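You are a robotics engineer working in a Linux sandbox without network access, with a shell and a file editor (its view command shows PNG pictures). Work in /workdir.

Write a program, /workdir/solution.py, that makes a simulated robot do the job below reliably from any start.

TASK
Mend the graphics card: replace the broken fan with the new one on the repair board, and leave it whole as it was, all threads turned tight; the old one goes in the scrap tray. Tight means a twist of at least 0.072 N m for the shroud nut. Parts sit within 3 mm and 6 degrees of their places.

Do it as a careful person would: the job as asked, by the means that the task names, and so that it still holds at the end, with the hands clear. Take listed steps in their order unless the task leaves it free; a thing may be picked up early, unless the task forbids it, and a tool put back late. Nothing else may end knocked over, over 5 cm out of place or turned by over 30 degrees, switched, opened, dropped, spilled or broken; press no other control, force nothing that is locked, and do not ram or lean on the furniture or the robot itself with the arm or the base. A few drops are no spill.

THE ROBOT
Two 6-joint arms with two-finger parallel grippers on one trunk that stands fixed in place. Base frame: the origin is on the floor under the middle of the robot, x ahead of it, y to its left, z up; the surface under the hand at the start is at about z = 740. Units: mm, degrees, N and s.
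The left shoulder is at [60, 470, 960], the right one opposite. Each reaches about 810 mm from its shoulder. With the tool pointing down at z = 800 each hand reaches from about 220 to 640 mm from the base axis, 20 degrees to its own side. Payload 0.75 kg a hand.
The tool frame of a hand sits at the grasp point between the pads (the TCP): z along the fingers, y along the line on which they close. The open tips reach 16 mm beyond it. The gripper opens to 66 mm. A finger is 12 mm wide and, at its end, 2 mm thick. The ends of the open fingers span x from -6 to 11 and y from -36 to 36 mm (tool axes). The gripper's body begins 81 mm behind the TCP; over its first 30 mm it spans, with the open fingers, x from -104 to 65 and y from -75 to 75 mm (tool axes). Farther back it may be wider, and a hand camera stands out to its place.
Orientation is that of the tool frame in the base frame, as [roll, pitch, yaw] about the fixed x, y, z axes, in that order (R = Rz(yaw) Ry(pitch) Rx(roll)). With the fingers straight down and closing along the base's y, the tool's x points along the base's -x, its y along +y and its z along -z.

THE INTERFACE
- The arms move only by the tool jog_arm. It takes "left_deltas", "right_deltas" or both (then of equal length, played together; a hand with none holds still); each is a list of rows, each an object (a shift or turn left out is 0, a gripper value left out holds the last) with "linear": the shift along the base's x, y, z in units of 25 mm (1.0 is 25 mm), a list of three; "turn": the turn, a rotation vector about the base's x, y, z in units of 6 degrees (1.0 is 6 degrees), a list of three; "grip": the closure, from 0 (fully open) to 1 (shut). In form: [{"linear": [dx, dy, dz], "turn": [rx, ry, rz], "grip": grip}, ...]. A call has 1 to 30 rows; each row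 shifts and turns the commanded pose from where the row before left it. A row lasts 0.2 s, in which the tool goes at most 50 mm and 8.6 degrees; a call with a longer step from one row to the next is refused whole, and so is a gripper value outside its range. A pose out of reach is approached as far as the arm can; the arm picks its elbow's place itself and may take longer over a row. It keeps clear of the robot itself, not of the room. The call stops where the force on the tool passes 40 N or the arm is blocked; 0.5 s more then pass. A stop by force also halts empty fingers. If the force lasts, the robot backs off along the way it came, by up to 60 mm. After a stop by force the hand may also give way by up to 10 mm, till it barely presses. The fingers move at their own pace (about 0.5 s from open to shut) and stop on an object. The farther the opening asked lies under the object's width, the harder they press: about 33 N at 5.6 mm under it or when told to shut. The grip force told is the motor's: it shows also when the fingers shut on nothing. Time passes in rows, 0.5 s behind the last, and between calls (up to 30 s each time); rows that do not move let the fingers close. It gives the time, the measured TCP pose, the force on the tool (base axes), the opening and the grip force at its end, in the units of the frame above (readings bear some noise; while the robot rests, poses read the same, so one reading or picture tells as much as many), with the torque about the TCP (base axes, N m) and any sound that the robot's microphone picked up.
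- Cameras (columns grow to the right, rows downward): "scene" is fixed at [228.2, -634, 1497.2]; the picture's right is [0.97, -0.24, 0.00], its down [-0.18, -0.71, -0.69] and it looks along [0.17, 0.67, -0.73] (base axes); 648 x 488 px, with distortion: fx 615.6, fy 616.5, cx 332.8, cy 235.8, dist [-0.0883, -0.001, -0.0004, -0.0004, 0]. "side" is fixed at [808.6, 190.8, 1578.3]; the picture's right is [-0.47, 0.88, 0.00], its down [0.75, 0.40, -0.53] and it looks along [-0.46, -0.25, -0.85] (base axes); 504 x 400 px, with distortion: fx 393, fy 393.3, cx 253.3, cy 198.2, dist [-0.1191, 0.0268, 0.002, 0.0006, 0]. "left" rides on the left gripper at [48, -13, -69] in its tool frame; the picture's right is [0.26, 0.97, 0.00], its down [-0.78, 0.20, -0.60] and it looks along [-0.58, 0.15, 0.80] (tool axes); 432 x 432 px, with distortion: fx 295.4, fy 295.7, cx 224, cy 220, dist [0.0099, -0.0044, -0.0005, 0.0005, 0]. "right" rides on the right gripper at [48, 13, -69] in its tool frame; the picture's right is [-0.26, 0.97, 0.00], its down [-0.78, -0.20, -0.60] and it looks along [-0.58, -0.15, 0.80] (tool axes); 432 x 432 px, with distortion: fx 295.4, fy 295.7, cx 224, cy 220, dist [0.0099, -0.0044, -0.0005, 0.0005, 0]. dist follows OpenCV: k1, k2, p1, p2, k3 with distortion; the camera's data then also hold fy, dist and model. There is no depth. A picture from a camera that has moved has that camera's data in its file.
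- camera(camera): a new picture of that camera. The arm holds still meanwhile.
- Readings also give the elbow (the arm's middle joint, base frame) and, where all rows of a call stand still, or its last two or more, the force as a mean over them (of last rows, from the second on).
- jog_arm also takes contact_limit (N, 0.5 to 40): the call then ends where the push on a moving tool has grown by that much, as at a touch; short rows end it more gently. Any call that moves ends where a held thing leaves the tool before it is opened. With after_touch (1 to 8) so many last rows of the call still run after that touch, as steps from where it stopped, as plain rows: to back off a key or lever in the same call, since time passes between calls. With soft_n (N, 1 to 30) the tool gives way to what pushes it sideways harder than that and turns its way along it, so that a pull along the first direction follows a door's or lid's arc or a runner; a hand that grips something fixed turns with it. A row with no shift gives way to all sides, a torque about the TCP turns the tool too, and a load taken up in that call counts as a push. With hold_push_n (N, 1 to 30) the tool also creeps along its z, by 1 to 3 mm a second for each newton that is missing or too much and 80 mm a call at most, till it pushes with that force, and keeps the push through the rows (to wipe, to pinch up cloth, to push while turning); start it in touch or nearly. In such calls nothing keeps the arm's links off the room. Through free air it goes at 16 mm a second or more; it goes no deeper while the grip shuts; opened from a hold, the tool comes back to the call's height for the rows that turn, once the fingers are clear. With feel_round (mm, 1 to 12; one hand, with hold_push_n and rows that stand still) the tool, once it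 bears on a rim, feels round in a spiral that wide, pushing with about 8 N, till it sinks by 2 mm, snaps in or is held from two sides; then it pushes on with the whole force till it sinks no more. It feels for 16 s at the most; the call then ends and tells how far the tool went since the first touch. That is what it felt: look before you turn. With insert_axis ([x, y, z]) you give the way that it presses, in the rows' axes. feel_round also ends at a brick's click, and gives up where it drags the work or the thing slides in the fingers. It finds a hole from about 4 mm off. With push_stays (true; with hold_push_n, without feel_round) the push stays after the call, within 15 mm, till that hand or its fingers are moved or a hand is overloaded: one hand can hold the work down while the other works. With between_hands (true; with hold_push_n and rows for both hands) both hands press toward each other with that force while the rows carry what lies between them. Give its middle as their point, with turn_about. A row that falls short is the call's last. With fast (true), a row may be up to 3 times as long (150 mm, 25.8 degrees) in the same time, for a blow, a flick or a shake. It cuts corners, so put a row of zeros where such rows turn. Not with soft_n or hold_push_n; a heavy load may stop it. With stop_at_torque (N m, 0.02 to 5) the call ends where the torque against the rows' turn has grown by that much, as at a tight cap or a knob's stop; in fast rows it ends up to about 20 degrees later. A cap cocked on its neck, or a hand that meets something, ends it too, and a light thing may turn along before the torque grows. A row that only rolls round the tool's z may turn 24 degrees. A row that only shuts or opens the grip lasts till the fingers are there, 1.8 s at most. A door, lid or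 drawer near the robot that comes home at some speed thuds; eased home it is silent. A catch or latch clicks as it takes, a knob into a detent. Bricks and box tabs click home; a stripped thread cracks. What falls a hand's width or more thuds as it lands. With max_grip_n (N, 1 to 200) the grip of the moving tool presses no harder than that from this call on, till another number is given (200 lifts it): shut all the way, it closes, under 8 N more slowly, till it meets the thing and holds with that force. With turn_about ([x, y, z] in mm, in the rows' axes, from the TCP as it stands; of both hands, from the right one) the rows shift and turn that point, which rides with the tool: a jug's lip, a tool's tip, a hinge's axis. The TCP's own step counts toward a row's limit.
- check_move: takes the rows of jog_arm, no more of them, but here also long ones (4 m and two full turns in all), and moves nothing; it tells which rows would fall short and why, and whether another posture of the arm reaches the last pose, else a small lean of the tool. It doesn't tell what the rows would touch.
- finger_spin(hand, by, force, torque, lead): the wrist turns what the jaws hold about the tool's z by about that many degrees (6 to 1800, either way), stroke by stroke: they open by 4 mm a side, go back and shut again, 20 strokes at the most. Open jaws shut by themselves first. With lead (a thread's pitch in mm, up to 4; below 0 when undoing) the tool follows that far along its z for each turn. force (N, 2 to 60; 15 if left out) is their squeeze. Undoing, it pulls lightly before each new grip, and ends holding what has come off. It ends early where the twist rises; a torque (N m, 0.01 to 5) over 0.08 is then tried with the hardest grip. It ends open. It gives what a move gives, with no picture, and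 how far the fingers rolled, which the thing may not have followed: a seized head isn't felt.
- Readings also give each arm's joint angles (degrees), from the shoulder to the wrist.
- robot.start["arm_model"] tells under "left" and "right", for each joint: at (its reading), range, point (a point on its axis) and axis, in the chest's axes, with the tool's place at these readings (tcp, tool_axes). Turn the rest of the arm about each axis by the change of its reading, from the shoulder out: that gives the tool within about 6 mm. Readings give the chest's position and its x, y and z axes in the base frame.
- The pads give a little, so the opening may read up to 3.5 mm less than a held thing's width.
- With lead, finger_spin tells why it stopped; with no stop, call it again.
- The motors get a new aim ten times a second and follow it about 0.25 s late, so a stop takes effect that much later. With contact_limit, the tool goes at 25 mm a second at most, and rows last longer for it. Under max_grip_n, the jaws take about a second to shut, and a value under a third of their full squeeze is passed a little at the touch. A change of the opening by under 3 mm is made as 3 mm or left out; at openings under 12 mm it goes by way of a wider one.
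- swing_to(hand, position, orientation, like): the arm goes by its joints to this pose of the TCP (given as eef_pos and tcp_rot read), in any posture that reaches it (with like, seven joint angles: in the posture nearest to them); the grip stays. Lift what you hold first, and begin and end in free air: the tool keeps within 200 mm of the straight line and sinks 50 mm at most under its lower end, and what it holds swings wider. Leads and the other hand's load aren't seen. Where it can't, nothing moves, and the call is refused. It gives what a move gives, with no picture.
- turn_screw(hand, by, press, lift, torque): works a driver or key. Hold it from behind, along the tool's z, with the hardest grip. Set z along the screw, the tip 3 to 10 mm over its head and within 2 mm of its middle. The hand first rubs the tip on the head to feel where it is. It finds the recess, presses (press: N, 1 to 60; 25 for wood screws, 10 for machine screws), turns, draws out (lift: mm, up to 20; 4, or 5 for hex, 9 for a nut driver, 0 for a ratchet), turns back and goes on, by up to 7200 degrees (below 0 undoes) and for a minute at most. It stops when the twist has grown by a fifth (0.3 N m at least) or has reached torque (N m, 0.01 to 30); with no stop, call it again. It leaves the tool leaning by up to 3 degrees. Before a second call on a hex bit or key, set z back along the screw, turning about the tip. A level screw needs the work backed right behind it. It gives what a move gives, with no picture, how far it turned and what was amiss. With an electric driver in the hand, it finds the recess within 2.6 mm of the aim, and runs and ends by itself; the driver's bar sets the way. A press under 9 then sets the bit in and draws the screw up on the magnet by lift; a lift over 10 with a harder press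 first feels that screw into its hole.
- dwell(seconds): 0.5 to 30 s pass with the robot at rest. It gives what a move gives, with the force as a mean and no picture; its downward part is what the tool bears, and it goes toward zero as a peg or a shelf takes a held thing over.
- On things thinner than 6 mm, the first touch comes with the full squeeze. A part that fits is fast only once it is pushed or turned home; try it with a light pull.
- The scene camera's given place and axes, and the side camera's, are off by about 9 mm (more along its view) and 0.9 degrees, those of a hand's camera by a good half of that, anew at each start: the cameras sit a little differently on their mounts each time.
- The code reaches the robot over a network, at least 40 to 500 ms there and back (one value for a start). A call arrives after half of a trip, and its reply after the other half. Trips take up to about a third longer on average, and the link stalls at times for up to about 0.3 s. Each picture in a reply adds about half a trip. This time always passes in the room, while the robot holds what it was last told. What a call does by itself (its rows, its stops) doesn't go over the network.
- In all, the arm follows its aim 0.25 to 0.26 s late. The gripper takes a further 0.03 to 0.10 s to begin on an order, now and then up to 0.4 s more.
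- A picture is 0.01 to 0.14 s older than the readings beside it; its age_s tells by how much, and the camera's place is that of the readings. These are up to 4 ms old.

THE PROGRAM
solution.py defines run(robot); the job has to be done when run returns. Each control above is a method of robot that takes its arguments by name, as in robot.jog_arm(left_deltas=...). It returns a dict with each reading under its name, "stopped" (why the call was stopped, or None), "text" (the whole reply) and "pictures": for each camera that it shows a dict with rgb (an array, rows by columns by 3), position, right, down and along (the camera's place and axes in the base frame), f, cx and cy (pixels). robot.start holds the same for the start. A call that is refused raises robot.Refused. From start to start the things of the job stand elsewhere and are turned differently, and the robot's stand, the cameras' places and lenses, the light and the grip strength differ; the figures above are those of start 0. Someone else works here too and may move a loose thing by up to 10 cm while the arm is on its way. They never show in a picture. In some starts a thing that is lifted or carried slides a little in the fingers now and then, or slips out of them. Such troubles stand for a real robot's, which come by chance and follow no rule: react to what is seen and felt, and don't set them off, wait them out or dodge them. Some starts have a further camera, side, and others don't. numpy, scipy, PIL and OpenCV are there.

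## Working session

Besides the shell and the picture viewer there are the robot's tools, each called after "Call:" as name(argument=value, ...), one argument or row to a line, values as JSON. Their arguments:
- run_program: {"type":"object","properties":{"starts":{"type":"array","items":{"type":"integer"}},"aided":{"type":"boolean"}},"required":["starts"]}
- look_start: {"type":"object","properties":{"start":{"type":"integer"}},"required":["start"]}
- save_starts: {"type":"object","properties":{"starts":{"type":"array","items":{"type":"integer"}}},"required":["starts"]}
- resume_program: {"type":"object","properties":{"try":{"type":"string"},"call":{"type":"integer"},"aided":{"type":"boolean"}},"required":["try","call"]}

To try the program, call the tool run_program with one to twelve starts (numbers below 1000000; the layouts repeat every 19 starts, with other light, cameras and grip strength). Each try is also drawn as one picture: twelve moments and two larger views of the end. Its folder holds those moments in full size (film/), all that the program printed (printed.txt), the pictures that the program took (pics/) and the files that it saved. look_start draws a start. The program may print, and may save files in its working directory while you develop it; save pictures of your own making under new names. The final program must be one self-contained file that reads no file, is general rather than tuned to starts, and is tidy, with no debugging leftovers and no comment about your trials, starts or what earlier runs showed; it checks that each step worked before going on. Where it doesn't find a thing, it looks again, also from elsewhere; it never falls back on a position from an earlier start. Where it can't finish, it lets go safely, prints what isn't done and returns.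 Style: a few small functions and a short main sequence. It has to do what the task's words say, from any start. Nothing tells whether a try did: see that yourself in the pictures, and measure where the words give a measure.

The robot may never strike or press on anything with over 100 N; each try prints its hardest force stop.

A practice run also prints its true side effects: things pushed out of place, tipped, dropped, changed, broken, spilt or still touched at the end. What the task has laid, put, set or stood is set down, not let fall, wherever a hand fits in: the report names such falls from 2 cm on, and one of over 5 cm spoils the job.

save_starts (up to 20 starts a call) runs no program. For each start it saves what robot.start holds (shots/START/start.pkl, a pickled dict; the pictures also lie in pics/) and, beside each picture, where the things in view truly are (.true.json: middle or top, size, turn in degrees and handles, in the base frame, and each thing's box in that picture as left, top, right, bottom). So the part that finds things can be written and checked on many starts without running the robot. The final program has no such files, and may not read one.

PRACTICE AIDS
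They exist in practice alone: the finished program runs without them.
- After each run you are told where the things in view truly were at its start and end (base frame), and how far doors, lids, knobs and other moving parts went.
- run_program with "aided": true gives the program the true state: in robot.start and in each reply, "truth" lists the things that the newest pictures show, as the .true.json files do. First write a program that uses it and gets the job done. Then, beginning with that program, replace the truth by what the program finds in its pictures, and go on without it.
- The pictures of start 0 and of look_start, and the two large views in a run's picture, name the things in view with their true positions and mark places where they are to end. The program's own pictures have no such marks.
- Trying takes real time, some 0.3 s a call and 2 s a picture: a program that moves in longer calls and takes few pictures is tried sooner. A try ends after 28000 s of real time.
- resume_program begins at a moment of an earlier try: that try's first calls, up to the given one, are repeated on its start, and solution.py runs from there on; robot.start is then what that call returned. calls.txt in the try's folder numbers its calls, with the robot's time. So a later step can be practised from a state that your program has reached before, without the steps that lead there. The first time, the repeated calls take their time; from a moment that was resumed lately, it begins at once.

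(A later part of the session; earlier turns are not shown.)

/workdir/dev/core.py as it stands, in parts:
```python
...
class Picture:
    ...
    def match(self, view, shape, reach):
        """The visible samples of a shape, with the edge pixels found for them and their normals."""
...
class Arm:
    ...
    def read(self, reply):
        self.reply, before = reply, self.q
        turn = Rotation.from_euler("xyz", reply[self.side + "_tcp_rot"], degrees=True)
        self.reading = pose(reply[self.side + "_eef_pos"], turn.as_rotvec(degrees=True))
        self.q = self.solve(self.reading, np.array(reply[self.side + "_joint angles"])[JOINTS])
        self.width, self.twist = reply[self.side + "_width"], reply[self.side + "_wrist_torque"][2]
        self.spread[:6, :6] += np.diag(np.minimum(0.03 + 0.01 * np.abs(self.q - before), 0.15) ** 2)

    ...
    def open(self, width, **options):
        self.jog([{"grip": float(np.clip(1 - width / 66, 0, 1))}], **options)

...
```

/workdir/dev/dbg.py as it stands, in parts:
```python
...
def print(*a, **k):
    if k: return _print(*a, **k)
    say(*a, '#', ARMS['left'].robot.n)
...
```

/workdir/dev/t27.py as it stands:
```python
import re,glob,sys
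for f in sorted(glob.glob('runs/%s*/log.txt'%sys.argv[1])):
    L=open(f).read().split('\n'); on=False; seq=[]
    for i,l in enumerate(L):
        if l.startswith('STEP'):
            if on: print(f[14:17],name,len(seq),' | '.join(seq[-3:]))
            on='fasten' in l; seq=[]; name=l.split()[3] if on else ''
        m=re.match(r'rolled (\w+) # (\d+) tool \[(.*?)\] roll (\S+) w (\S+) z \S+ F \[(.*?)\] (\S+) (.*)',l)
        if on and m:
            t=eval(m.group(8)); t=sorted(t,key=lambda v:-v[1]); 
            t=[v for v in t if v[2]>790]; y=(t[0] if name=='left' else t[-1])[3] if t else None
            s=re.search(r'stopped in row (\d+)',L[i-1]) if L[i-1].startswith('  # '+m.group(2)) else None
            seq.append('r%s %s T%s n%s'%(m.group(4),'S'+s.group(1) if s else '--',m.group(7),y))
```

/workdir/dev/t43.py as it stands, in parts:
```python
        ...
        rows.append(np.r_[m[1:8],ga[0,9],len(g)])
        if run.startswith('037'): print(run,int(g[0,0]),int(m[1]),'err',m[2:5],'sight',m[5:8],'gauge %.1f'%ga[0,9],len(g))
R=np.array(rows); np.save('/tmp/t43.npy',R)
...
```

```bash
cd /workdir; for r in runs/038*; do echo -n "${r#runs/} "; for s in 6 7 8 9; do awk "/STEP $s /,/STEP $((s+1)) /" $r/log.txt | grep -c "^pressed" | tr '\n' ' '; done;  awk '/STEP 5/,/STEP 6/' $r/log.txt | grep "refit scrap tray" | awk '{printf "%s ", $6}'; grep "^real" $r/log.txt; done; python3 dev/t27.py 038 | awk '{print $1,$2,$3,$9,$10,$11,$12,$14,$15,$16,$17}'
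```

```text
038_start206 1 1 4 4 1.00 1.00 real 1263 cpu 44.1
038_start212 1 1 2 2 0.91 1.00 real 1366 cpu 37.3
038_start213 2 1 2 2 1.00 1.00 real 1216 cpu 35.5
038_start214 1 1 2 4 1.00 1.00 real 1360 cpu 38.5
038_start215 1 1 16 2 1.00 1.00 real 1413 cpu 33.6
038_start216 1 1 6 2 1.00 1.00 real 1384 cpu 36.4
038_start217 1 1 2 10 1.00 1.00 real 1318 cpu 47.7
038_start218 1 1 4 2 1.00 1.00 real 1256 cpu 36.5
038_start219 1 1 2 2 0.99 1.00 real 1224 cpu 36.1
038_start220 1 1 4 2 0.90 1.00 real 1207 cpu 43.0
038_start221 1 1 2 10 1.00 1.00 real 1242 cpu 40.1
038_start222 1 1 2 4 1.00 1.00 real 1312 cpu 48.4
206 left 9 r-71.6 S11 T-0.18 n-177 r-67.2 S4 T-0.09 n-177
206 right 9 r-57.9 S12 T-0.07 n-115 r-56.1 S3 T-0.01 n-115
212 left 9 r-88.8 S9 T-0.15 n167 r-77.2 S8 T-0.12 n166
212 right 9 r-92.7 S8 T-0.09 n-105 r-91.0 S3 T-0.05 n-107
213 left 9 r-74.6 S10 T-0.13 n156 r-73.6 S3 T-0.12 n157
213 right 9 r-87.7 S9 T-0.14 n158 r-78.5 S8 T-0.13 n157
214 left 9 r-78.2 S10 T-0.09 n167 r-76.3 S3 T-0.03 n166
214 right 9 r-92.1 S8 T-0.11 n-110 r-91.2 S3 T-0.16 n-112
215 left 9 r-54.8 S13 T-0.17 n-112 r-53.7 S3 T-0.11 n-112
215 right 9 r-62.5 S11 T-0.18 n-115 r-59.1 S4 T-0.07 n-116
216 left 9 r-80.2 S10 T-0.07 n169 r-73.5 S6 T-0.1 n164
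216 right 9 r-91.4 S9 T-0.05 n-166 r-82.7 S6 T-0.12 n-169
217 left 9 r-60.0 S12 T-0.07 n-110 r-55.4 S5 T0.0 n-113
217 right 9 r-76.0 S10 T-0.2 n-104 r-74.3 S3 T-0.05 n-104
218 left 9 r-52.6 S12 T-0.21 n165 r-52.8 S3 T-0.21 n165
218 right 9 r-80.7 S9 T-0.14 n-108 r-79.3 S3 T-0.16 n-110
219 left 9 r-73.9 S10 T-0.06 n164 r-73.4 S3 T-0.07 n163
219 right 9 r-69.5 S11 T-0.01 n-124 r-67.3 S3 T-0.07 n-126
220 left 9 r-75.3 S10 T-0.15 n-175 r-74.9 S3 T-0.03 n-176
220 right 9 r-69.7 S11 T-0.08 n-123 r-65.4 S5 T0.01 n-125
221 left 9 r-69.2 S11 T-0.13 n154 r-67.5 S3 T-0.09 n154
221 right 9 r-71.2 S11 T-0.13 n-108 r-70.7 S3 T-0.06 n-109
222 left 9 r-83.4 S9 T-0.09 n-112 r-82.5 S3 T-0.03 n-114
222 right 9 r-76.7 S10 T-0.14 n-47 r-75.4 S4 T-0.13 n-48
```

```bash
cd /workdir; sed -i "s/if run.startswith('037')/if run.startswith(sys.argv[-1])/" dev/t43.py; python3 dev/t43.py 038 | head -26; for a in "215 8" "217 9" "221 9"; do set -- $a; awk "/STEP $2 /,/STEP $(($2+1)) /" runs/038_start$1/log.txt | grep "^pressed" | cut -c1-190; echo; done
```

```text
038_start206 405 1 err [ 0.33 -0.79 -3.6 ] sight [ 0.1  -0.55 -0.83] gauge 44.9 5
038_start206 524 -1 err [ 0.66  1.38 -1.78] sight [ 0.16  0.55 -0.82] gauge 46.7 5
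038_start212 413 1 err [ 1.04 -0.93 -2.59] sight [ 0.13 -0.57 -0.81] gauge 46.3 4
038_start212 539 -1 err [ 0.53  0.65 -1.1 ] sight [ 0.04  0.51 -0.86] gauge 47.7 4
038_start213 445 1 err [ 0.37 -0.86 -1.21] sight [ 0.24 -0.5  -0.83] gauge 47.3 4
038_start213 564 -1 err [ 0.59 -1.02 -1.55] sight [ 0.23 -0.51 -0.83] gauge 47.4 4
038_start214 396 1 err [-0.1  -0.49 -1.96] sight [ 0.15 -0.5  -0.85] gauge 46.5 4
038_start214 514 -1 err [ 0.05  0.73 -2.69] sight [ 0.14  0.51 -0.85] gauge 46.0 5
038_start215 397 1 err [ 0.32  1.58 -2.52] sight [ 0.16  0.45 -0.88] gauge 45.7 11
038_start215 542 -1 err [-0.53  1.08 -2.24] sight [ 0.17  0.45 -0.88] gauge 46.4 4
038_start216 425 1 err [ 0.14 -0.46 -1.14] sight [ 0.11 -0.57 -0.82] gauge 47.2 6
038_start216 548 -1 err [ 1.53 -1.14 -1.76] sight [ 0.11 -0.59 -0.8 ] gauge 47.3 4
038_start217 393 1 err [-0.42  1.35 -2.21] sight [ 0.1   0.49 -0.86] gauge 46.1 4
038_start217 506 -1 err [-0.85  1.89 -1.24] sight [ 0.14  0.52 -0.84] gauge 46.9 8
038_start218 404 1 err [-0.34 -0.   -1.05] sight [ 0.12 -0.52 -0.84] gauge 47.4 5
038_start218 530 -1 err [-0.04  1.28 -0.81] sight [ 0.18  0.48 -0.86] gauge 47.5 4
038_start219 387 1 err [-0.03 -0.17 -0.88] sight [ 0.15 -0.52 -0.84] gauge 47.7 4
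038_start219 508 -1 err [ 0.18  0.8  -0.61] sight [ 0.15  0.51 -0.85] gauge 47.8 4
038_start220 385 1 err [-0.02 -0.96 -0.93] sight [ 0.09 -0.49 -0.87] gauge 47.3 5
038_start220 510 -1 err [ 0.07  0.41 -0.75] sight [ 0.14  0.52 -0.84] gauge 47.6 4
038_start221 402 1 err [ 0.24 -0.56 -1.21] sight [ 0.19 -0.5  -0.84] gauge 47.3 4
038_start221 527 -1 err [ 0.1   1.54 -2.47] sight [ 0.12  0.54 -0.83] gauge 46.2 8
038_start222 393 1 err [ 0.55  1.45 -2.21] sight [ 0.18  0.53 -0.83] gauge 46.8 4
038_start222 608 -1 err [ 0.85  1.54 -0.92] sight [ 0.17  0.65 -0.74] gauge 47.5 4
24 ey mean -0.42 sd 0.99 ex L 0.17 R 0.26 sd 0.51 ez -1.64 0.76 gauge 46.889020656611955 0.7265891793343207
ey on ez [-0.26 -0.85] res 0.9663237034360622
pressed right # 399 load [ 3.83 68.04 45.42  0.15 -0.09  0.03] roll -31.8 w 14.3 z 815.2 F [0.9, 3.8, 7.6] -0.02 [(396, -11, 806, -106, 0), (393, -204, 758, -104, 0)]
pressed right # 408 load [ 1.79 69.52 45.59 -0.08 -0.15 -0.16] roll -31.4 w 14.3 z 815.1 F [3.3, 3.5, 10.2] 0.0 [(395, -10, 806, -106, 0), (393, -204, 758, -104, 0)]
pressed right # 411 load [ 1.32 69.44 46.5  -0.14  0.03 -0.13] roll -31.4 w 14.3 z 816.0 F [12.3, 16.1, -3.1] 0.03 [(395, -10, 807, -106, 0), (393, -204, 758, -104, 0)]
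pressed right # 412 load [ 1.62 69.27 45.51  0.14 -0.19 -0.14] roll -31.4 w 14.3 z 815.1 F [-0.9, -2.0, 12.6] 0.04 [(395, -10, 806, -106, 0), (393, -204, 758, -104, 0)]
pressed right # 415 load [ 1.71 68.98 46.15 -0.03  0.01 -0.15] roll -31.3 w 14.3 z 815.5 F [-5.5, -10.0, 1.7] 0.02 [(395, -10, 807, -106, 0), (393, -204, 758, -104, 0)]
pressed right # 416 load [ 2.25 69.29 45.56  0.25 -0.31 -0.16] roll -31.3 w 14.3 z 815.0 F [6.0, 8.0, 12.8] 0.0 [(395, -10, 806, -106, 0), (393, -204, 758, -104, 0)]
pressed right # 419 load [ 2.26 70.07 46.13 -0.    0.02 -0.14] roll -31.2 w 14.3 z 815.5 F [-8.7, -12.8, 1.3] 0.02 [(396, -10, 807, -106, 0), (393, -204, 758, -104, 0)]
pressed right # 420 load [ 2.71 70.55 45.58  0.19 -0.09 -0.15] roll -31.2 w 14.3 z 815.0 F [4.4, 5.7, 12.4] -0.01 [(396, -9, 806, -106, 0), (393, -204, 758, -104, 0)]
pressed right # 423 load [ 1.01 68.84 46.3   0.01 -0.   -0.04] roll -31.2 w 14.3 z 815.7 F [11.4, 16.7, -2.4] 0.01 [(395, -11, 807, -106, 0), (393, -204, 758, -104, 0)]
pressed right # 424 load [ 1.85 69.37 45.83  0.31 -0.12 -0.05] roll -31.3 w 14.3 z 815.3 F [2.6, 3.9, 12.1] 0.01 [(395, -11, 806, -106, 0), (393, -204, 758, -104, 0)]
pressed right # 427 load [ 2.7  69.59 46.29  0.2  -0.21  0.01] roll -31.2 w 14.3 z 815.8 F [-9.9, -13.0, 1.2] 0.04 [(396, -10, 807, -106, 0), (393, -204, 758, -104, 0)]
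pressed right # 428 load [ 2.8  69.59 45.79  0.2  -0.21  0.01] roll -31.2 w 14.3 z 815.3 F [-5.6, -8.7, 8.3] -0.02 [(396, -10, 806, -106, 0), (393, -204, 758, -104, 0)]
pressed right # 431 load [ 2.76 71.23 46.03 -0.13  0.01 -0.19] roll -30.8 w 14.3 z 815.4 F [2.3, 1.3, 1.9] 0.01 [(396, -8, 807, -106, 1), (393, -204, 758, -104, 0)]
pressed right # 432 load [ 2.56 71.29 46.16  0.05 -0.21 -0.2 ] roll -30.7 w 14.3 z 815.6 F [8.0, 9.9, -1.1] 0.0 [(396, -8, 807, -106, 0), (393, -204, 758, -104, 0)]
pressed right # 435 load [-0.43 69.44 46.21 -0.04  0.31 -0.19] roll -30.8 w 14.3 z 815.8 F [11.5, 17.2, -3.3] -0.01 [(393, -10, 807, -106, 1), (393, -204, 758, -104, 0)]
pressed right # 436 load [-0.17 70.03 42.55  0.43 -0.22 -0.01] roll -30.8 w 14.3 z 812.3 F [9.7, 13.5, 4.5] -0.01 [(393, -9, 803, -106, 0), (393, -204, 758, -104, 0)]

pressed right # 512 load [  3.87 -69.06  46.73   0.07  -0.02  -0.01] roll -47.5 w 14.6 z 817.3 F [-3.1, -3.2, 10.1] 0.0 [(343, -59, 799, -113, 0), (347, -199, 806, -93, 1)]
pressed right # 519 load [  0.93 -67.58  46.26  -0.03  -0.05  -0.05] roll -46.6 w 14.6 z 817.0 F [-3.8, -3.3, 13.0] -0.01 [(343, -59, 799, -113, 0), (345, -198, 806, -93, 1)]
pressed right # 522 load [  1.68 -66.79  47.42   0.1   -0.28  -0.12] roll -46.4 w 14.6 z 817.5 F [6.5, 4.7, -1.7] -0.05 [(343, -59, 799, -113, 0), (345, -197, 807, -93, 1)]
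pressed right # 523 load [  2.19 -66.26  47.     0.4   -0.58  -0.13] roll -46.4 w 14.6 z 817.1 F [-0.2, -0.5, 12.1] -0.02 [(343, -59, 799, -113, 0), (346, -196, 806, -93, 1)]
pressed right # 526 load [  0.7  -67.92  47.33   0.06  -0.29  -0.01] roll -47.0 w 14.6 z 817.4 F [5.8, 6.4, -3.7] 0.03 [(343, -59, 799, -113, 0), (345, -198, 807, -93, 1)]
pressed right # 527 load [  1.83 -68.12  47.     0.36  -0.39  -0.01] roll -47.4 w 14.6 z 817.1 F [-1.2, -1.4, 9.8] 0.03 [(343, -59, 799, -113, 0), (345, -198, 806, -93, 1)]
pressed right # 530 load [  1.5  -67.36  46.94   0.09  -0.3   -0.08] roll -47.0 w 14.6 z 817.1 F [5.1, 5.4, -3.1] -0.03 [(343, -59, 799, -113, 0), (345, -198, 807, -93, 1)]
pressed right # 531 load [  2.37 -66.48  46.73   0.29  -0.5   -0.09] roll -47.1 w 14.6 z 816.9 F [-3.3, -5.1, 12.2] -0.04 [(343, -59, 799, -113, 0), (346, -197, 806, -93, 1)]
pressed right # 534 load [ -0.9  -67.69  46.67  -0.01   0.03   0.11] roll -47.4 w 14.6 z 816.5 F [5.1, 4.9, -4.2] 0.05 [(343, -59, 799, -113, 0), (343, -198, 806, -93, 1)]
pressed right # 535 load [ -0.93 -66.99  43.92   0.19  -0.17   0.2 ] roll -47.4 w 14.6 z 813.8 F [-0.3, 1.2, 8.9] -0.03 [(343, -59, 799, -113, 0), (343, -197, 803, -93, 0)]

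pressed right # 530 load [  4.65 -68.4   46.01   0.21  -0.2   -0.05] roll -43.6 w 14.2 z 816.1 F [-5.7, -7.5, 6.1] -0.05 [(392, 42, 799, 154, 0), (397, -96, 807, -104, 0)]
pressed right # 538 load [  1.47 -66.76  45.49   0.27  -0.33  -0.05] roll -43.7 w 14.2 z 815.7 F [2.1, 3.7, 12.3] -0.08 [(392, 42, 799, 154, 0), (394, -94, 806, -104, 1)]
pressed right # 541 load [  1.29 -66.06  46.39   0.2    0.05   0.13] roll -44.7 w 14.2 z 816.2 F [8.0, 8.9, -2.9] 0.03 [(392, 42, 799, 154, 0), (394, -94, 807, -104, 1)]
pressed right # 542 load [  2.38 -65.72  45.96   0.41  -0.35   0.  ] roll -44.5 w 14.2 z 815.8 F [-2.2, -3.0, 9.5] -0.01 [(392, 42, 799, 154, 0), (395, -94, 806, -104, 0)]
pressed right # 545 load [  1.79 -67.01  45.94  -0.04  -0.08   0.16] roll -45.0 w 14.2 z 816.1 F [7.8, 10.7, -2.9] 0.0 [(392, 42, 799, 154, 0), (394, -95, 807, -104, 0)]
pressed right # 546 load [  2.4  -66.47  45.73   0.36  -0.27  -0.27] roll -44.7 w 14.2 z 815.9 F [-0.5, -0.3, 8.8] -0.01 [(392, 42, 799, 154, 0), (395, -95, 806, -104, 0)]
pressed right # 549 load [  1.69 -66.92  45.99   0.03  -0.02  -0.12] roll -44.9 w 14.2 z 816.3 F [8.3, 9.0, -2.8] -0.04 [(392, 42, 799, 154, 0), (394, -95, 807, -104, 0)]
pressed right # 550 load [  2.2  -66.51  45.48   0.13  -0.21  -0.14] roll -44.8 w 14.2 z 815.8 F [-3.7, -4.8, 14.3] -0.03 [(392, 42, 799, 154, 0), (394, -95, 806, -104, 0)]
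pressed right # 553 load [ -0.35 -66.94  45.29   0.14  -0.03  -0.1 ] roll -45.6 w 14.2 z 815.4 F [7.1, 8.5, -3.4] 0.03 [(392, 42, 799, 154, 0), (393, -96, 806, -104, 1)]
pressed right # 554 load [  0.21 -67.71  42.68   0.04  -0.13  -0.12] roll -45.6 w 14.2 z 812.8 F [1.1, 1.1, 7.2] -0.06 [(393, 42, 799, 154, 0), (393, -96, 803, -104, 0)]
```

```bash
cd /workdir; python3 - <<'E'
import re,glob,numpy as np
np.set_printoptions(precision=2,suppress=True)
D={'left':[],'right':[]}; P={'left':[],'right':[]}
for f in sorted(glob.glob('runs/03[78]*/log.txt')):
    t=open(f).read()
    for part in re.split(r'\nSTEP ',t):
        if not re.match(r'[89] fasten',part): continue
        L=[(m.group(1),np.array(m.group(2).split(),float)) for m in re.finditer(r'pressed (\w+) # \d+ load \[(.*?)\]',part)]
        L=[l for l in L if l[1][2]>38 and abs(l[1][0])<8]
        if len(L)<2: continue
        g=L[0][1]; D[L[0][0]].append((g[0]-4,L[1][1][0]-(48.3-g[2])*0.16*(f[7]=='8')))
        for a,b in zip(L[2::2],L[3::2]): P[a[0]].append(b[1][:2]-a[1][:2])
for k in D: print(k,len(D[k]),'gauge/first dab x',np.mean(D[k],0),np.std(D[k],0),'press drift',len(P[k]),np.mean(P[k],0),np.std(P[k],0))
E
```

```text
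left 22 gauge/first dab x [ 0.26 -0.03] [0.72 0.47] press drift 34 [-0.02 -0.04] [1.51 1.33]
right 26 gauge/first dab x [0.12 0.19] [0.53 0.63] press drift 29 [0.47 0.53] [0.65 0.86]
```

```bash
cd /workdir; ls runs | wc -l; for f in runs/0{19,20,21,22,23,24,25,26,27,28,29,30,31,32,33,37,38}*/log.txt; do grep -H "held thing left\|left the fingers" $f; done 2>/dev/null | cut -c1-140; echo; for f in runs/0{20,21,22,33,37,38}*/printed.txt; do grep -H "not where\|nowhere\|missed\|not done\|go home\|hangs\|not tight\|not seated" $f; done 2>/dev/null | cut -c1-140; ls runs | cut -c1-3 | uniq -c | tr '\n' ' '
```

```text
98
runs/021_start11/log.txt:  # 436 jog_arm {'stop_at_torque': 0.08} ['stopped in row 14 (left hand): the held thing left the tool; the command
runs/021_start2/log.txt:  # 438 jog_arm {'stop_at_torque': 0.08} ['stopped in row 13 (right hand): the held thing left the tool; the command
runs/021_start2/log.txt:  # 565 jog_arm {'stop_at_torque': 0.08} ['stopped in row 15 (right hand): the held thing left the tool; the command
runs/033_start118/log.txt:  # 372 jog_arm {} ['stopped in row 6 (left hand): the held thing left the tool; the commanded pose is now the mea
runs/038_start206/log.txt:  # 340 jog_arm {} ['stopped in row 7 (right hand): the held thing left the tool; the commanded pose is now the me

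runs/020_start4/printed.txt:the right nut is not where it was # 211
runs/020_start4/printed.txt:the right nut is nowhere to be seen # 245
runs/020_start4/printed.txt:the right nut is nowhere to be seen # 279
runs/020_start4/printed.txt:the right nut is nowhere to be seen # 314
runs/020_start4/printed.txt:the right nut is nowhere to be seen # 349
runs/020_start4/printed.txt:not done: take off right nut # 349
runs/020_start4/printed.txt:not done: take off shroud # 349
runs/020_start4/printed.txt:not done: scrap broken fan # 349
runs/020_start4/printed.txt:not done: install new fan # 349
runs/020_start4/printed.txt:not done: install shroud # 349
runs/020_start4/printed.txt:not done: install left nut # 349
runs/020_start4/printed.txt:not done: tighten left nut # 349
runs/020_start4/printed.txt:not done: install right nut # 349
runs/020_start4/printed.txt:not done: tighten right nut # 349
runs/021_start11/printed.txt:the new fan is not where it was # 273
runs/021_start11/printed.txt:the right nut is not where it was # 482
runs/021_start11/printed.txt:the right nut is nowhere to be seen # 512
runs/021_start11/printed.txt:the right nut is nowhere to be seen # 543
runs/021_start11/printed.txt:the right nut is nowhere to be seen # 576
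runs/021_start11/printed.txt:the right nut is nowhere to be seen # 607
runs/021_start11/printed.txt:not done: install right nut # 607
runs/021_start11/printed.txt:not done: tighten right nut # 607
runs/021_start4/printed.txt:the left nut is not seated # 405
runs/022_start100/printed.txt:the new fan is not where it was # 277
runs/022_start102/printed.txt:the shroud is not where it was # 326
runs/022_start103/printed.txt:the right nut is not tight # 552
runs/022_start106/printed.txt:the right nut is not tight # 562
runs/022_start110/printed.txt:the broken fan is not where it was # 295
runs/022_start110/printed.txt:the broken fan is nowhere to be seen # 342
runs/022_start110/printed.txt:the broken fan is nowhere to be seen # 385
runs/022_start110/printed.txt:the broken fan is nowhere to be seen # 431
runs/022_start110/printed.txt:not done: scrap broken fan # 431
runs/022_start110/printed.txt:not done: install new fan # 431
runs/022_start110/printed.txt:not done: install shroud # 431
runs/022_start110/printed.txt:not done: install left nut # 431
runs/022_start110/printed.txt:not done: tighten left nut # 431
runs/022_start110/printed.txt:not done: install right nut # 431
runs/022_start110/printed.txt:not done: tighten right nut # 431
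runs/033_start102/printed.txt:the right nut is not where it was # 501
runs/033_start11/printed.txt:not done: take off shroud # 223
runs/033_start11/printed.txt:not done: scrap broken fan # 223
runs/033_start11/printed.txt:not done: install new fan # 223
runs/033_start11/printed.txt:not done: install shroud # 223
runs/033_start11/printed.txt:not done: fasten left nut # 223
runs/033_start11/printed.txt:not done: fasten right nut # 223
runs/033_start110/printed.txt:the right nut is not where it was # 593
runs/033_start114/printed.txt:the left nut does not go home # 537
runs/033_start114/printed.txt:the left nut does not go home # 639
runs/033_start114/printed.txt:the left nut does not go home # 790
runs/033_start115/printed.txt:the left nut is not where it was # 355
runs/033_start115/printed.txt:the right nut does not go home # 606
runs/033_start115/printed.txt:the right nut is not where it was # 620
runs/033_start115/printed.txt:the toppled nut is not where it was # 638
runs/033_start115/printed.txt:the toppled nut is not where it was # 657
runs/033_start115/printed.txt:the toppled nut is not where it was # 673
runs/033_start115/printed.txt:the toppled nut is not where it was # 689
runs/033_start115/printed.txt:not done: fasten right nut # 689
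runs/033_start116/printed.txt:the right nut does not go home # 574
runs/033_start116/printed.txt:the right nut is not where it was # 588
runs/033_start117/printed.txt:the scrap tray is not where it was # 346
runs/033_start117/printed.txt:the shroud is not where it was # 421
runs/033_start118/printed.txt:the shroud is not where it was # 353
runs/037_start203/printed.txt:the right nut is not where it was # 497
runs/037_start204/printed.txt:the scrap tray is not where it was # 311
runs/037_start204/printed.txt:the left nut is not where it was # 459
runs/037_start206/printed.txt:the left nut is not where it was # 374
runs/038_start222/printed.txt:the right nut is not where it was # 509
      1 002       1 003       1 004       1 005       1 006       1 007       1 008       1 009       1 010       1 011       1 012       1 013       1 014       1 015       1 016       1 017       1 018       1 019       1 020       4 021      12 022       1 023       1 024       1 025       1 026       1 027       1 028       1 029       1 030       1 031       1 032      12 033       8 034       1 035       8 036      12 037      12 038 
```

Call:
run_program(
  starts=[11,115,110,114,116,102,118,4,100,117,223,224],
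  aided=true,
)

```text
start 11: the program ran to its end; ended at 870 s after 612 calls; force stops 0; side effects: none; picture: runs/039_start11/film.png
truly, at the start (base frame, mm): fan shroud middle [293.0, -28.0, 783.0], turned -90.0 degrees; fan middle [336.0, 174.0, 754.0], turned -84.0 degrees; fan middle [293.0, -59.0, 780.0], turned -90.0 degrees; shroud nut middle [293.0, 41.0, 799.0], turned -90.0 degrees; shroud nut middle [293.0, -97.0, 799.0], turned -90.0 degrees; broken fan middle [293.0, 3.0, 780.0], turned -90.0 degrees; scrap tray top [353.0, -263.0, 752.0], turned -90.0 degrees; scrap tray middle [353.0, -263.0, 760.0], turned -90.0 degrees; graphics card middle [289.0, -27.0, 777.0], turned -90.0 degrees; repair board middle [313.0, -28.0, 752.0], turned -90.0 degrees; graphics card leaflet middle [613.0, -99.0, 873.0], turned -85.0 degrees
truly, at the end (base frame, mm): fan shroud middle [294.0, -27.0, 783.0], turned -90.0 degrees; fan middle [293.0, 3.0, 780.0], turned -90.0 degrees; fan middle [293.0, -59.0, 780.0], turned -90.0 degrees; shroud nut middle [293.0, 41.0, 799.0], turned -176.0 degrees; shroud nut middle [293.0, -97.0, 799.0], turned -116.0 degrees; broken fan middle [353.0, -263.0, 758.0], turned -90.0 degrees; scrap tray top [353.0, -263.0, 752.0], turned -90.0 degrees; scrap tray middle [353.0, -263.0, 760.0], turned -90.0 degrees; graphics card middle [289.0, -27.0, 777.0], turned -90.0 degrees; repair board middle [313.0, -28.0, 752.0], turned -90.0 degrees; graphics card leaflet middle [613.0, -99.0, 873.0], turned -85.0 degrees; yellow plug middle [462.0, -727.0, 745.0], turned -90.0 degrees

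start 115: the program ran to its end; ended at 1019 s after 648 calls; force stops 0; side effects: none; picture: runs/039_start115/film.png
truly, at the start (base frame, mm): fan shroud middle [393.0, -28.0, 783.0], turned -90.0 degrees; fan middle [314.0, 160.0, 754.0], turned 169.0 degrees; fan middle [393.0, -59.0, 780.0], turned -90.0 degrees; shroud nut middle [393.0, 41.0, 799.0], turned -90.0 degrees; shroud nut middle [393.0, -97.0, 799.0], turned -90.0 degrees; broken fan middle [393.0, 3.0, 780.0], turned -90.0 degrees; scrap tray top [453.0, -263.0, 752.0], turned -90.0 degrees; scrap tray middle [453.0, -263.0, 760.0], turned -90.0 degrees; graphics card middle [389.0, -27.0, 777.0], turned -90.0 degrees; repair board middle [413.0, -28.0, 752.0], turned -90.0 degrees
truly, at the end (base frame, mm): fan shroud middle [394.0, -28.0, 783.0], turned -90.0 degrees; fan middle [393.0, 2.0, 780.0], turned -180.0 degrees; fan middle [393.0, -59.0, 780.0], turned -90.0 degrees; shroud nut middle [393.0, 40.0, 799.0], turned 168.0 degrees; shroud nut middle [393.0, -98.0, 799.0], turned -109.0 degrees; broken fan middle [456.0, -262.0, 758.0], turned -90.0 degrees; scrap tray top [453.0, -263.0, 752.0], turned -90.0 degrees; scrap tray middle [453.0, -263.0, 760.0], turned -90.0 degrees; graphics card middle [389.0, -28.0, 777.0], turned -90.0 degrees; repair board middle [413.0, -28.0, 752.0], turned -90.0 degrees; yellow plug middle [562.0, -727.0, 745.0], turned -90.0 degrees

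start 110: the program ran to its end; ended at 959 s after 643 calls; force stops 0; side effects: none; picture: runs/039_start110/film.png
truly, at the start (base frame, mm): fan shroud middle [343.0, 22.0, 783.0], turned -90.0 degrees; fan middle [379.0, 263.0, 754.0], turned -80.0 degrees; fan middle [343.0, -9.0, 780.0], turned -90.0 degrees; shroud nut middle [343.0, 91.0, 799.0], turned -90.0 degrees; shroud nut middle [343.0, -47.0, 799.0], turned -90.0 degrees; broken fan middle [343.0, 53.0, 780.0], turned -90.0 degrees; scrap tray top [403.0, -213.0, 752.0], turned -90.0 degrees; scrap tray middle [403.0, -213.0, 760.0], turned -90.0 degrees; graphics card middle [339.0, 23.0, 777.0], turned -90.0 degrees; repair board middle [363.0, 22.0, 752.0], turned -90.0 degrees; graphics card leaflet middle [651.0, 148.0, 873.0], turned -85.0 degrees
truly, at the end (base frame, mm): fan shroud middle [343.0, 21.0, 783.0], turned -90.0 degrees; fan middle [342.0, 52.0, 780.0], turned -90.0 degrees; fan middle [342.0, -9.0, 780.0], turned -90.0 degrees; shroud nut middle [343.0, 91.0, 799.0], turned 176.0 degrees; shroud nut middle [343.0, -47.0, 799.0], turned -126.0 degrees; broken fan middle [404.0, -212.0, 758.0], turned -90.0 degrees; scrap tray top [403.0, -213.0, 752.0], turned -90.0 degrees; scrap tray middle [403.0, -213.0, 760.0], turned -90.0 degrees; graphics card leaflet middle [651.0, 148.0, 873.0], turned -85.0 degrees; graphics card middle [339.0, 23.0, 777.0], turned -90.0 degrees; repair board middle [363.0, 22.0, 752.0], turned -90.0 degrees; yellow plug middle [512.0, -677.0, 745.0], turned -90.0 degrees
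the left nut is not tight # 491

start 114: the program ran to its end; ended at 940 s after 632 calls; force stops 0; side effects: none; picture: runs/039_start114/film.png
truly, at the start (base frame, mm): fan shroud middle [443.0, -28.0, 783.0], turned -90.0 degrees; fan middle [350.0, 172.0, 754.0], turned 0.0 degrees; fan middle [443.0, -59.0, 780.0], turned -90.0 degrees; shroud nut middle [443.0, 41.0, 799.0], turned -90.0 degrees; shroud nut middle [443.0, -97.0, 799.0], turned -90.0 degrees; broken fan middle [443.0, 3.0, 780.0], turned -90.0 degrees; scrap tray top [503.0, -263.0, 752.0], turned -90.0 degrees; graphics card middle [439.0, -27.0, 777.0], turned -90.0 degrees; repair board middle [463.0, -28.0, 752.0], turned -90.0 degrees; scrap tray middle [503.0, -263.0, 760.0], turned -90.0 degrees
truly, at the end (base frame, mm): fan shroud middle [443.0, -28.0, 783.0], turned -90.0 degrees; fan middle [444.0, 3.0, 780.0], turned 0.0 degrees; fan middle [443.0, -59.0, 780.0], turned -90.0 degrees; shroud nut middle [443.0, 41.0, 799.0], turned 176.0 degrees; shroud nut middle [443.0, -97.0, 799.0], turned -113.0 degrees; broken fan middle [503.0, -261.0, 758.0], turned -89.0 degrees; scrap tray top [503.0, -263.0, 752.0], turned -90.0 degrees; scrap tray middle [503.0, -263.0, 760.0], turned -90.0 degrees; graphics card middle [439.0, -27.0, 777.0], turned -90.0 degrees; repair board middle [463.0, -28.0, 752.0], turned -90.0 degrees; graphics card leaflet middle [744.0, 26.0, 873.0], turned -86.0 degrees; yellow plug middle [612.0, -727.0, 745.0], turned -90.0 degrees
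the new fan is not where it was # 291

start 116: the program ran to its end; ended at 1033 s after 626 calls; force stops 0; side effects: none; picture: runs/039_start116/film.png
truly, at the start (base frame, mm): fan shroud middle [343.0, -128.0, 783.0], turned -90.0 degrees; fan middle [296.0, 137.0, 754.0], turned -26.0 degrees; fan middle [343.0, -159.0, 780.0], turned -90.0 degrees; shroud nut middle [343.0, -59.0, 799.0], turned -90.0 degrees; shroud nut middle [343.0, -197.0, 799.0], turned -90.0 degrees; broken fan middle [343.0, -97.0, 780.0], turned -90.0 degrees; scrap tray top [403.0, -363.0, 752.0], turned -90.0 degrees; graphics card middle [339.0, -127.0, 777.0], turned -90.0 degrees; repair board middle [363.0, -128.0, 752.0], turned -90.0 degrees; scrap tray middle [403.0, -363.0, 760.0], turned -90.0 degrees; graphics card leaflet middle [658.0, -157.0, 873.0], turned -86.0 degrees
truly, at the end (base frame, mm): fan shroud middle [343.0, -130.0, 783.0], turned -90.0 degrees; fan middle [343.0, -98.0, 780.0], turned 0.0 degrees; fan middle [343.0, -160.0, 780.0], turned -90.0 degrees; shroud nut middle [343.0, -60.0, 799.0], turned -110.0 degrees; shroud nut middle [343.0, -198.0, 799.0], turned -111.0 degrees; broken fan middle [404.0, -362.0, 758.0], turned -90.0 degrees; scrap tray top [403.0, -363.0, 752.0], turned -90.0 degrees; scrap tray middle [403.0, -363.0, 760.0], turned -90.0 degrees; graphics card middle [339.0, -128.0, 777.0], turned -90.0 degrees; repair board middle [363.0, -128.0, 752.0], turned -90.0 degrees; yellow plug middle [512.0, -827.0, 745.0], turned -90.0 degrees; graphics card leaflet middle [658.0, -157.0, 873.0], turned -86.0 degrees
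the right nut is not where it was # 501

start 102: the program ran to its end; ended at 1053 s after 686 calls; force stops 0; side effects: none; picture: runs/039_start102/film.png
truly, at the start (base frame, mm): fan shroud middle [393.0, 72.0, 783.0], turned -90.0 degrees; fan middle [348.0, 295.0, 754.0], turned -71.0 degrees; fan middle [393.0, 41.0, 780.0], turned -90.0 degrees; shroud nut middle [393.0, 141.0, 799.0], turned -90.0 degrees; shroud nut middle [393.0, 3.0, 799.0], turned -90.0 degrees; broken fan middle [393.0, 103.0, 780.0], turned -90.0 degrees; scrap tray top [453.0, -163.0, 752.0], turned -90.0 degrees; graphics card middle [389.0, 73.0, 777.0], turned -90.0 degrees; scrap tray middle [453.0, -163.0, 760.0], turned -90.0 degrees; repair board middle [413.0, 72.0, 752.0], turned -90.0 degrees; graphics card leaflet middle [723.0, 119.0, 873.0], turned -78.0 degrees
truly, at the end (base frame, mm): fan shroud middle [393.0, 72.0, 783.0], turned -90.0 degrees; fan middle [393.0, 103.0, 780.0], turned -90.0 degrees; fan middle [393.0, 42.0, 780.0], turned -90.0 degrees; shroud nut middle [393.0, 142.0, 799.0], turned 163.0 degrees; shroud nut middle [393.0, 4.0, 799.0], turned 129.0 degrees; broken fan middle [454.0, -161.0, 758.0], turned -90.0 degrees; scrap tray top [453.0, -163.0, 752.0], turned -90.0 degrees; scrap tray middle [453.0, -163.0, 760.0], turned -90.0 degrees; graphics card middle [389.0, 74.0, 777.0], turned -90.0 degrees; repair board middle [413.0, 72.0, 752.0], turned -90.0 degrees; yellow plug middle [562.0, -627.0, 745.0], turned -90.0 degrees
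the right nut is not where it was # 527

start 118: the program ran to its end; ended at 1010 s after 655 calls; force stops 0; side effects: none; picture: runs/039_start118/film.png
truly, at the start (base frame, mm): fan shroud middle [393.0, 72.0, 783.0], turned -90.0 degrees; fan middle [391.0, 295.0, 754.0], turned 53.0 degrees; fan middle [393.0, 41.0, 780.0], turned -90.0 degrees; shroud nut middle [393.0, 141.0, 799.0], turned -90.0 degrees; shroud nut middle [393.0, 3.0, 799.0], turned -90.0 degrees; broken fan middle [393.0, 103.0, 780.0], turned -90.0 degrees; scrap tray top [453.0, -163.0, 752.0], turned -90.0 degrees; scrap tray middle [453.0, -163.0, 760.0], turned -90.0 degrees; graphics card middle [389.0, 73.0, 777.0], turned -90.0 degrees; repair board middle [413.0, 72.0, 752.0], turned -90.0 degrees; graphics card leaflet middle [729.0, -23.0, 873.0], turned -79.0 degrees
truly, at the end (base frame, mm): fan shroud middle [392.0, 73.0, 783.0], turned -90.0 degrees; fan middle [392.0, 103.0, 780.0], turned 90.0 degrees; fan middle [392.0, 42.0, 780.0], turned -90.0 degrees; shroud nut middle [393.0, 141.0, 799.0], turned 156.0 degrees; shroud nut middle [393.0, 3.0, 799.0], turned 170.0 degrees; broken fan middle [452.0, -164.0, 758.0], turned -89.0 degrees; scrap tray top [453.0, -163.0, 752.0], turned -90.0 degrees; scrap tray middle [453.0, -163.0, 760.0], turned -90.0 degrees; graphics card middle [389.0, 73.0, 777.0], turned -90.0 degrees; repair board middle [413.0, 72.0, 752.0], turned -90.0 degrees; graphics card leaflet middle [729.0, -23.0, 873.0], turned -79.0 degrees; yellow plug middle [562.0, -627.0, 745.0], turned -90.0 degrees

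start 4: the program ran to its end; ended at 1026 s after 662 calls; force stops 0; side effects: none; picture: runs/039_start4/film.png
truly, at the start (base frame, mm): fan shroud middle [393.0, 72.0, 783.0], turned -90.0 degrees; fan middle [391.0, 295.0, 754.0], turned 53.0 degrees; fan middle [393.0, 41.0, 780.0], turned -90.0 degrees; shroud nut middle [393.0, 141.0, 799.0], turned -90.0 degrees; shroud nut middle [393.0, 3.0, 799.0], turned -90.0 degrees; broken fan middle [393.0, 103.0, 780.0], turned -90.0 degrees; scrap tray top [453.0, -163.0, 752.0], turned -90.0 degrees; graphics card middle [389.0, 73.0, 777.0], turned -90.0 degrees; repair board middle [413.0, 72.0, 752.0], turned -90.0 degrees; scrap tray middle [453.0, -163.0, 760.0], turned -90.0 degrees
truly, at the end (base frame, mm): fan shroud middle [393.0, 73.0, 783.0], turned -91.0 degrees; fan middle [393.0, 103.0, 780.0], turned 90.0 degrees; fan middle [393.0, 42.0, 780.0], turned -90.0 degrees; shroud nut middle [393.0, 142.0, 799.0], turned 162.0 degrees; shroud nut middle [393.0, 4.0, 799.0], turned 169.0 degrees; broken fan middle [453.0, -162.0, 758.0], turned -90.0 degrees; scrap tray top [453.0, -163.0, 752.0], turned -90.0 degrees; scrap tray middle [453.0, -163.0, 760.0], turned -90.0 degrees; graphics card middle [389.0, 74.0, 777.0], turned -90.0 degrees; repair board middle [413.0, 72.0, 752.0], turned -90.0 degrees; graphics card leaflet middle [729.0, -24.0, 873.0], turned -79.0 degrees; yellow plug middle [562.0, -627.0, 745.0], turned -90.0 degrees
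the shroud is not where it was # 368

start 100: the program ran to its end; ended at 947 s after 604 calls; force stops 0; side effects: none; picture: runs/039_start100/film.png
truly, at the start (base frame, mm): fan shroud middle [393.0, 22.0, 783.0], turned -90.0 degrees; fan middle [391.0, 253.0, 754.0], turned 130.0 degrees; fan middle [393.0, -9.0, 780.0], turned -90.0 degrees; shroud nut middle [393.0, 91.0, 799.0], turned -90.0 degrees; shroud nut middle [393.0, -47.0, 799.0], turned -90.0 degrees; broken fan middle [393.0, 53.0, 780.0], turned -90.0 degrees; scrap tray top [453.0, -213.0, 752.0], turned -90.0 degrees; graphics card middle [389.0, 23.0, 777.0], turned -90.0 degrees; scrap tray middle [453.0, -213.0, 760.0], turned -90.0 degrees; repair board middle [413.0, 22.0, 752.0], turned -90.0 degrees; graphics card leaflet middle [731.0, 58.0, 873.0], turned -75.0 degrees
truly, at the end (base frame, mm): fan shroud middle [394.0, 21.0, 783.0], turned -90.0 degrees; fan middle [394.0, 52.0, 780.0], turned 90.0 degrees; fan middle [394.0, -10.0, 780.0], turned -90.0 degrees; shroud nut middle [394.0, 91.0, 799.0], turned 166.0 degrees; shroud nut middle [393.0, -47.0, 799.0], turned -124.0 degrees; broken fan middle [455.0, -211.0, 758.0], turned -90.0 degrees; scrap tray top [453.0, -213.0, 752.0], turned -90.0 degrees; scrap tray middle [453.0, -213.0, 760.0], turned -90.0 degrees; graphics card middle [389.0, 23.0, 777.0], turned -90.0 degrees; repair board middle [413.0, 22.0, 752.0], turned -90.0 degrees; yellow plug middle [562.0, -677.0, 745.0], turned -90.0 degrees

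start 117: the program ran to its end; ended at 884 s after 614 calls; force stops 0; side effects: none; picture: runs/039_start117/film.png
truly, at the start (base frame, mm): fan shroud middle [443.0, -28.0, 783.0], turned -90.0 degrees; fan middle [371.0, 229.0, 754.0], turned -86.0 degrees; fan middle [443.0, -59.0, 780.0], turned -90.0 degrees; shroud nut middle [443.0, 41.0, 799.0], turned -90.0 degrees; shroud nut middle [443.0, -97.0, 799.0], turned -90.0 degrees; broken fan middle [443.0, 3.0, 780.0], turned -90.0 degrees; scrap tray top [503.0, -263.0, 752.0], turned -90.0 degrees; scrap tray middle [503.0, -263.0, 760.0], turned -90.0 degrees; graphics card middle [439.0, -27.0, 777.0], turned -90.0 degrees; repair board middle [463.0, -28.0, 752.0], turned -90.0 degrees
truly, at the end (base frame, mm): fan shroud middle [443.0, -28.0, 783.0], turned -90.0 degrees; fan middle [444.0, 3.0, 780.0], turned -90.0 degrees; fan middle [444.0, -59.0, 780.0], turned -90.0 degrees; shroud nut middle [443.0, 41.0, 799.0], turned 166.0 degrees; shroud nut middle [443.0, -97.0, 799.0], turned -125.0 degrees; broken fan middle [504.0, -263.0, 758.0], turned -90.0 degrees; scrap tray top [503.0, -263.0, 752.0], turned -90.0 degrees; scrap tray middle [503.0, -263.0, 760.0], turned -90.0 degrees; graphics card middle [439.0, -27.0, 777.0], turned -90.0 degrees; repair board middle [463.0, -28.0, 752.0], turned -90.0 degrees; yellow plug middle [612.0, -727.0, 745.0], turned -90.0 degrees

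start 223: the program ran to its end; ended at 992 s after 628 calls; force stops 0; side effects: none; picture: runs/039_start223/film.png
truly, at the start (base frame, mm): fan shroud middle [393.0, 22.0, 783.0], turned -90.0 degrees; fan middle [312.0, 219.0, 754.0], turned -142.0 degrees; fan middle [393.0, -9.0, 780.0], turned -90.0 degrees; shroud nut middle [393.0, 91.0, 799.0], turned -90.0 degrees; shroud nut middle [393.0, -47.0, 799.0], turned -90.0 degrees; broken fan middle [393.0, 53.0, 780.0], turned -90.0 degrees; scrap tray top [453.0, -213.0, 752.0], turned -90.0 degrees; graphics card middle [389.0, 23.0, 777.0], turned -90.0 degrees; scrap tray middle [453.0, -213.0, 760.0], turned -90.0 degrees; repair board middle [413.0, 22.0, 752.0], turned -90.0 degrees; graphics card leaflet middle [711.0, 21.0, 873.0], turned -87.0 degrees
truly, at the end (base frame, mm): fan shroud middle [394.0, 21.0, 783.0], turned -90.0 degrees; fan middle [394.0, 52.0, 780.0], turned 180.0 degrees; fan middle [393.0, -10.0, 780.0], turned -91.0 degrees; shroud nut middle [393.0, 90.0, 799.0], turned 174.0 degrees; shroud nut middle [393.0, -48.0, 799.0], turned -115.0 degrees; broken fan middle [456.0, -211.0, 758.0], turned -90.0 degrees; scrap tray top [453.0, -213.0, 752.0], turned -90.0 degrees; scrap tray middle [453.0, -213.0, 760.0], turned -90.0 degrees; graphics card middle [389.0, 22.0, 777.0], turned -90.0 degrees; repair board middle [413.0, 22.0, 752.0], turned -90.0 degrees; yellow plug middle [562.0, -677.0, 745.0], turned -90.0 degrees

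start 224: the program ran to its end; ended at 987 s after 637 calls; force stops 0; side effects: none; picture: runs/039_start224/film.png
truly, at the start (base frame, mm): fan shroud middle [343.0, 22.0, 783.0], turned -90.0 degrees; fan middle [379.0, 263.0, 754.0], turned -80.0 degrees; fan middle [343.0, -9.0, 780.0], turned -90.0 degrees; shroud nut middle [343.0, 91.0, 799.0], turned -90.0 degrees; shroud nut middle [343.0, -47.0, 799.0], turned -90.0 degrees; broken fan middle [343.0, 53.0, 780.0], turned -90.0 degrees; scrap tray top [403.0, -213.0, 752.0], turned -90.0 degrees; graphics card middle [339.0, 23.0, 777.0], turned -90.0 degrees; repair board middle [363.0, 22.0, 752.0], turned -90.0 degrees; scrap tray middle [403.0, -213.0, 760.0], turned -90.0 degrees; graphics card leaflet middle [651.0, 148.0, 873.0], turned -85.0 degrees
truly, at the end (base frame, mm): fan shroud middle [342.0, 23.0, 783.0], turned -90.0 degrees; fan middle [342.0, 53.0, 780.0], turned -90.0 degrees; fan middle [342.0, -9.0, 780.0], turned -90.0 degrees; shroud nut middle [343.0, 91.0, 799.0], turned -177.0 degrees; shroud nut middle [343.0, -47.0, 799.0], turned -109.0 degrees; broken fan middle [405.0, -213.0, 758.0], turned -89.0 degrees; scrap tray top [403.0, -213.0, 752.0], turned -90.0 degrees; scrap tray middle [403.0, -213.0, 760.0], turned -90.0 degrees; graphics card leaflet middle [651.0, 148.0, 873.0], turned -85.0 degrees; graphics card middle [339.0, 23.0, 777.0], turned -90.0 degrees; repair board middle [363.0, 22.0, 752.0], turned -90.0 degrees; yellow plug middle [512.0, -677.0, 745.0], turned -90.0 degrees
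```

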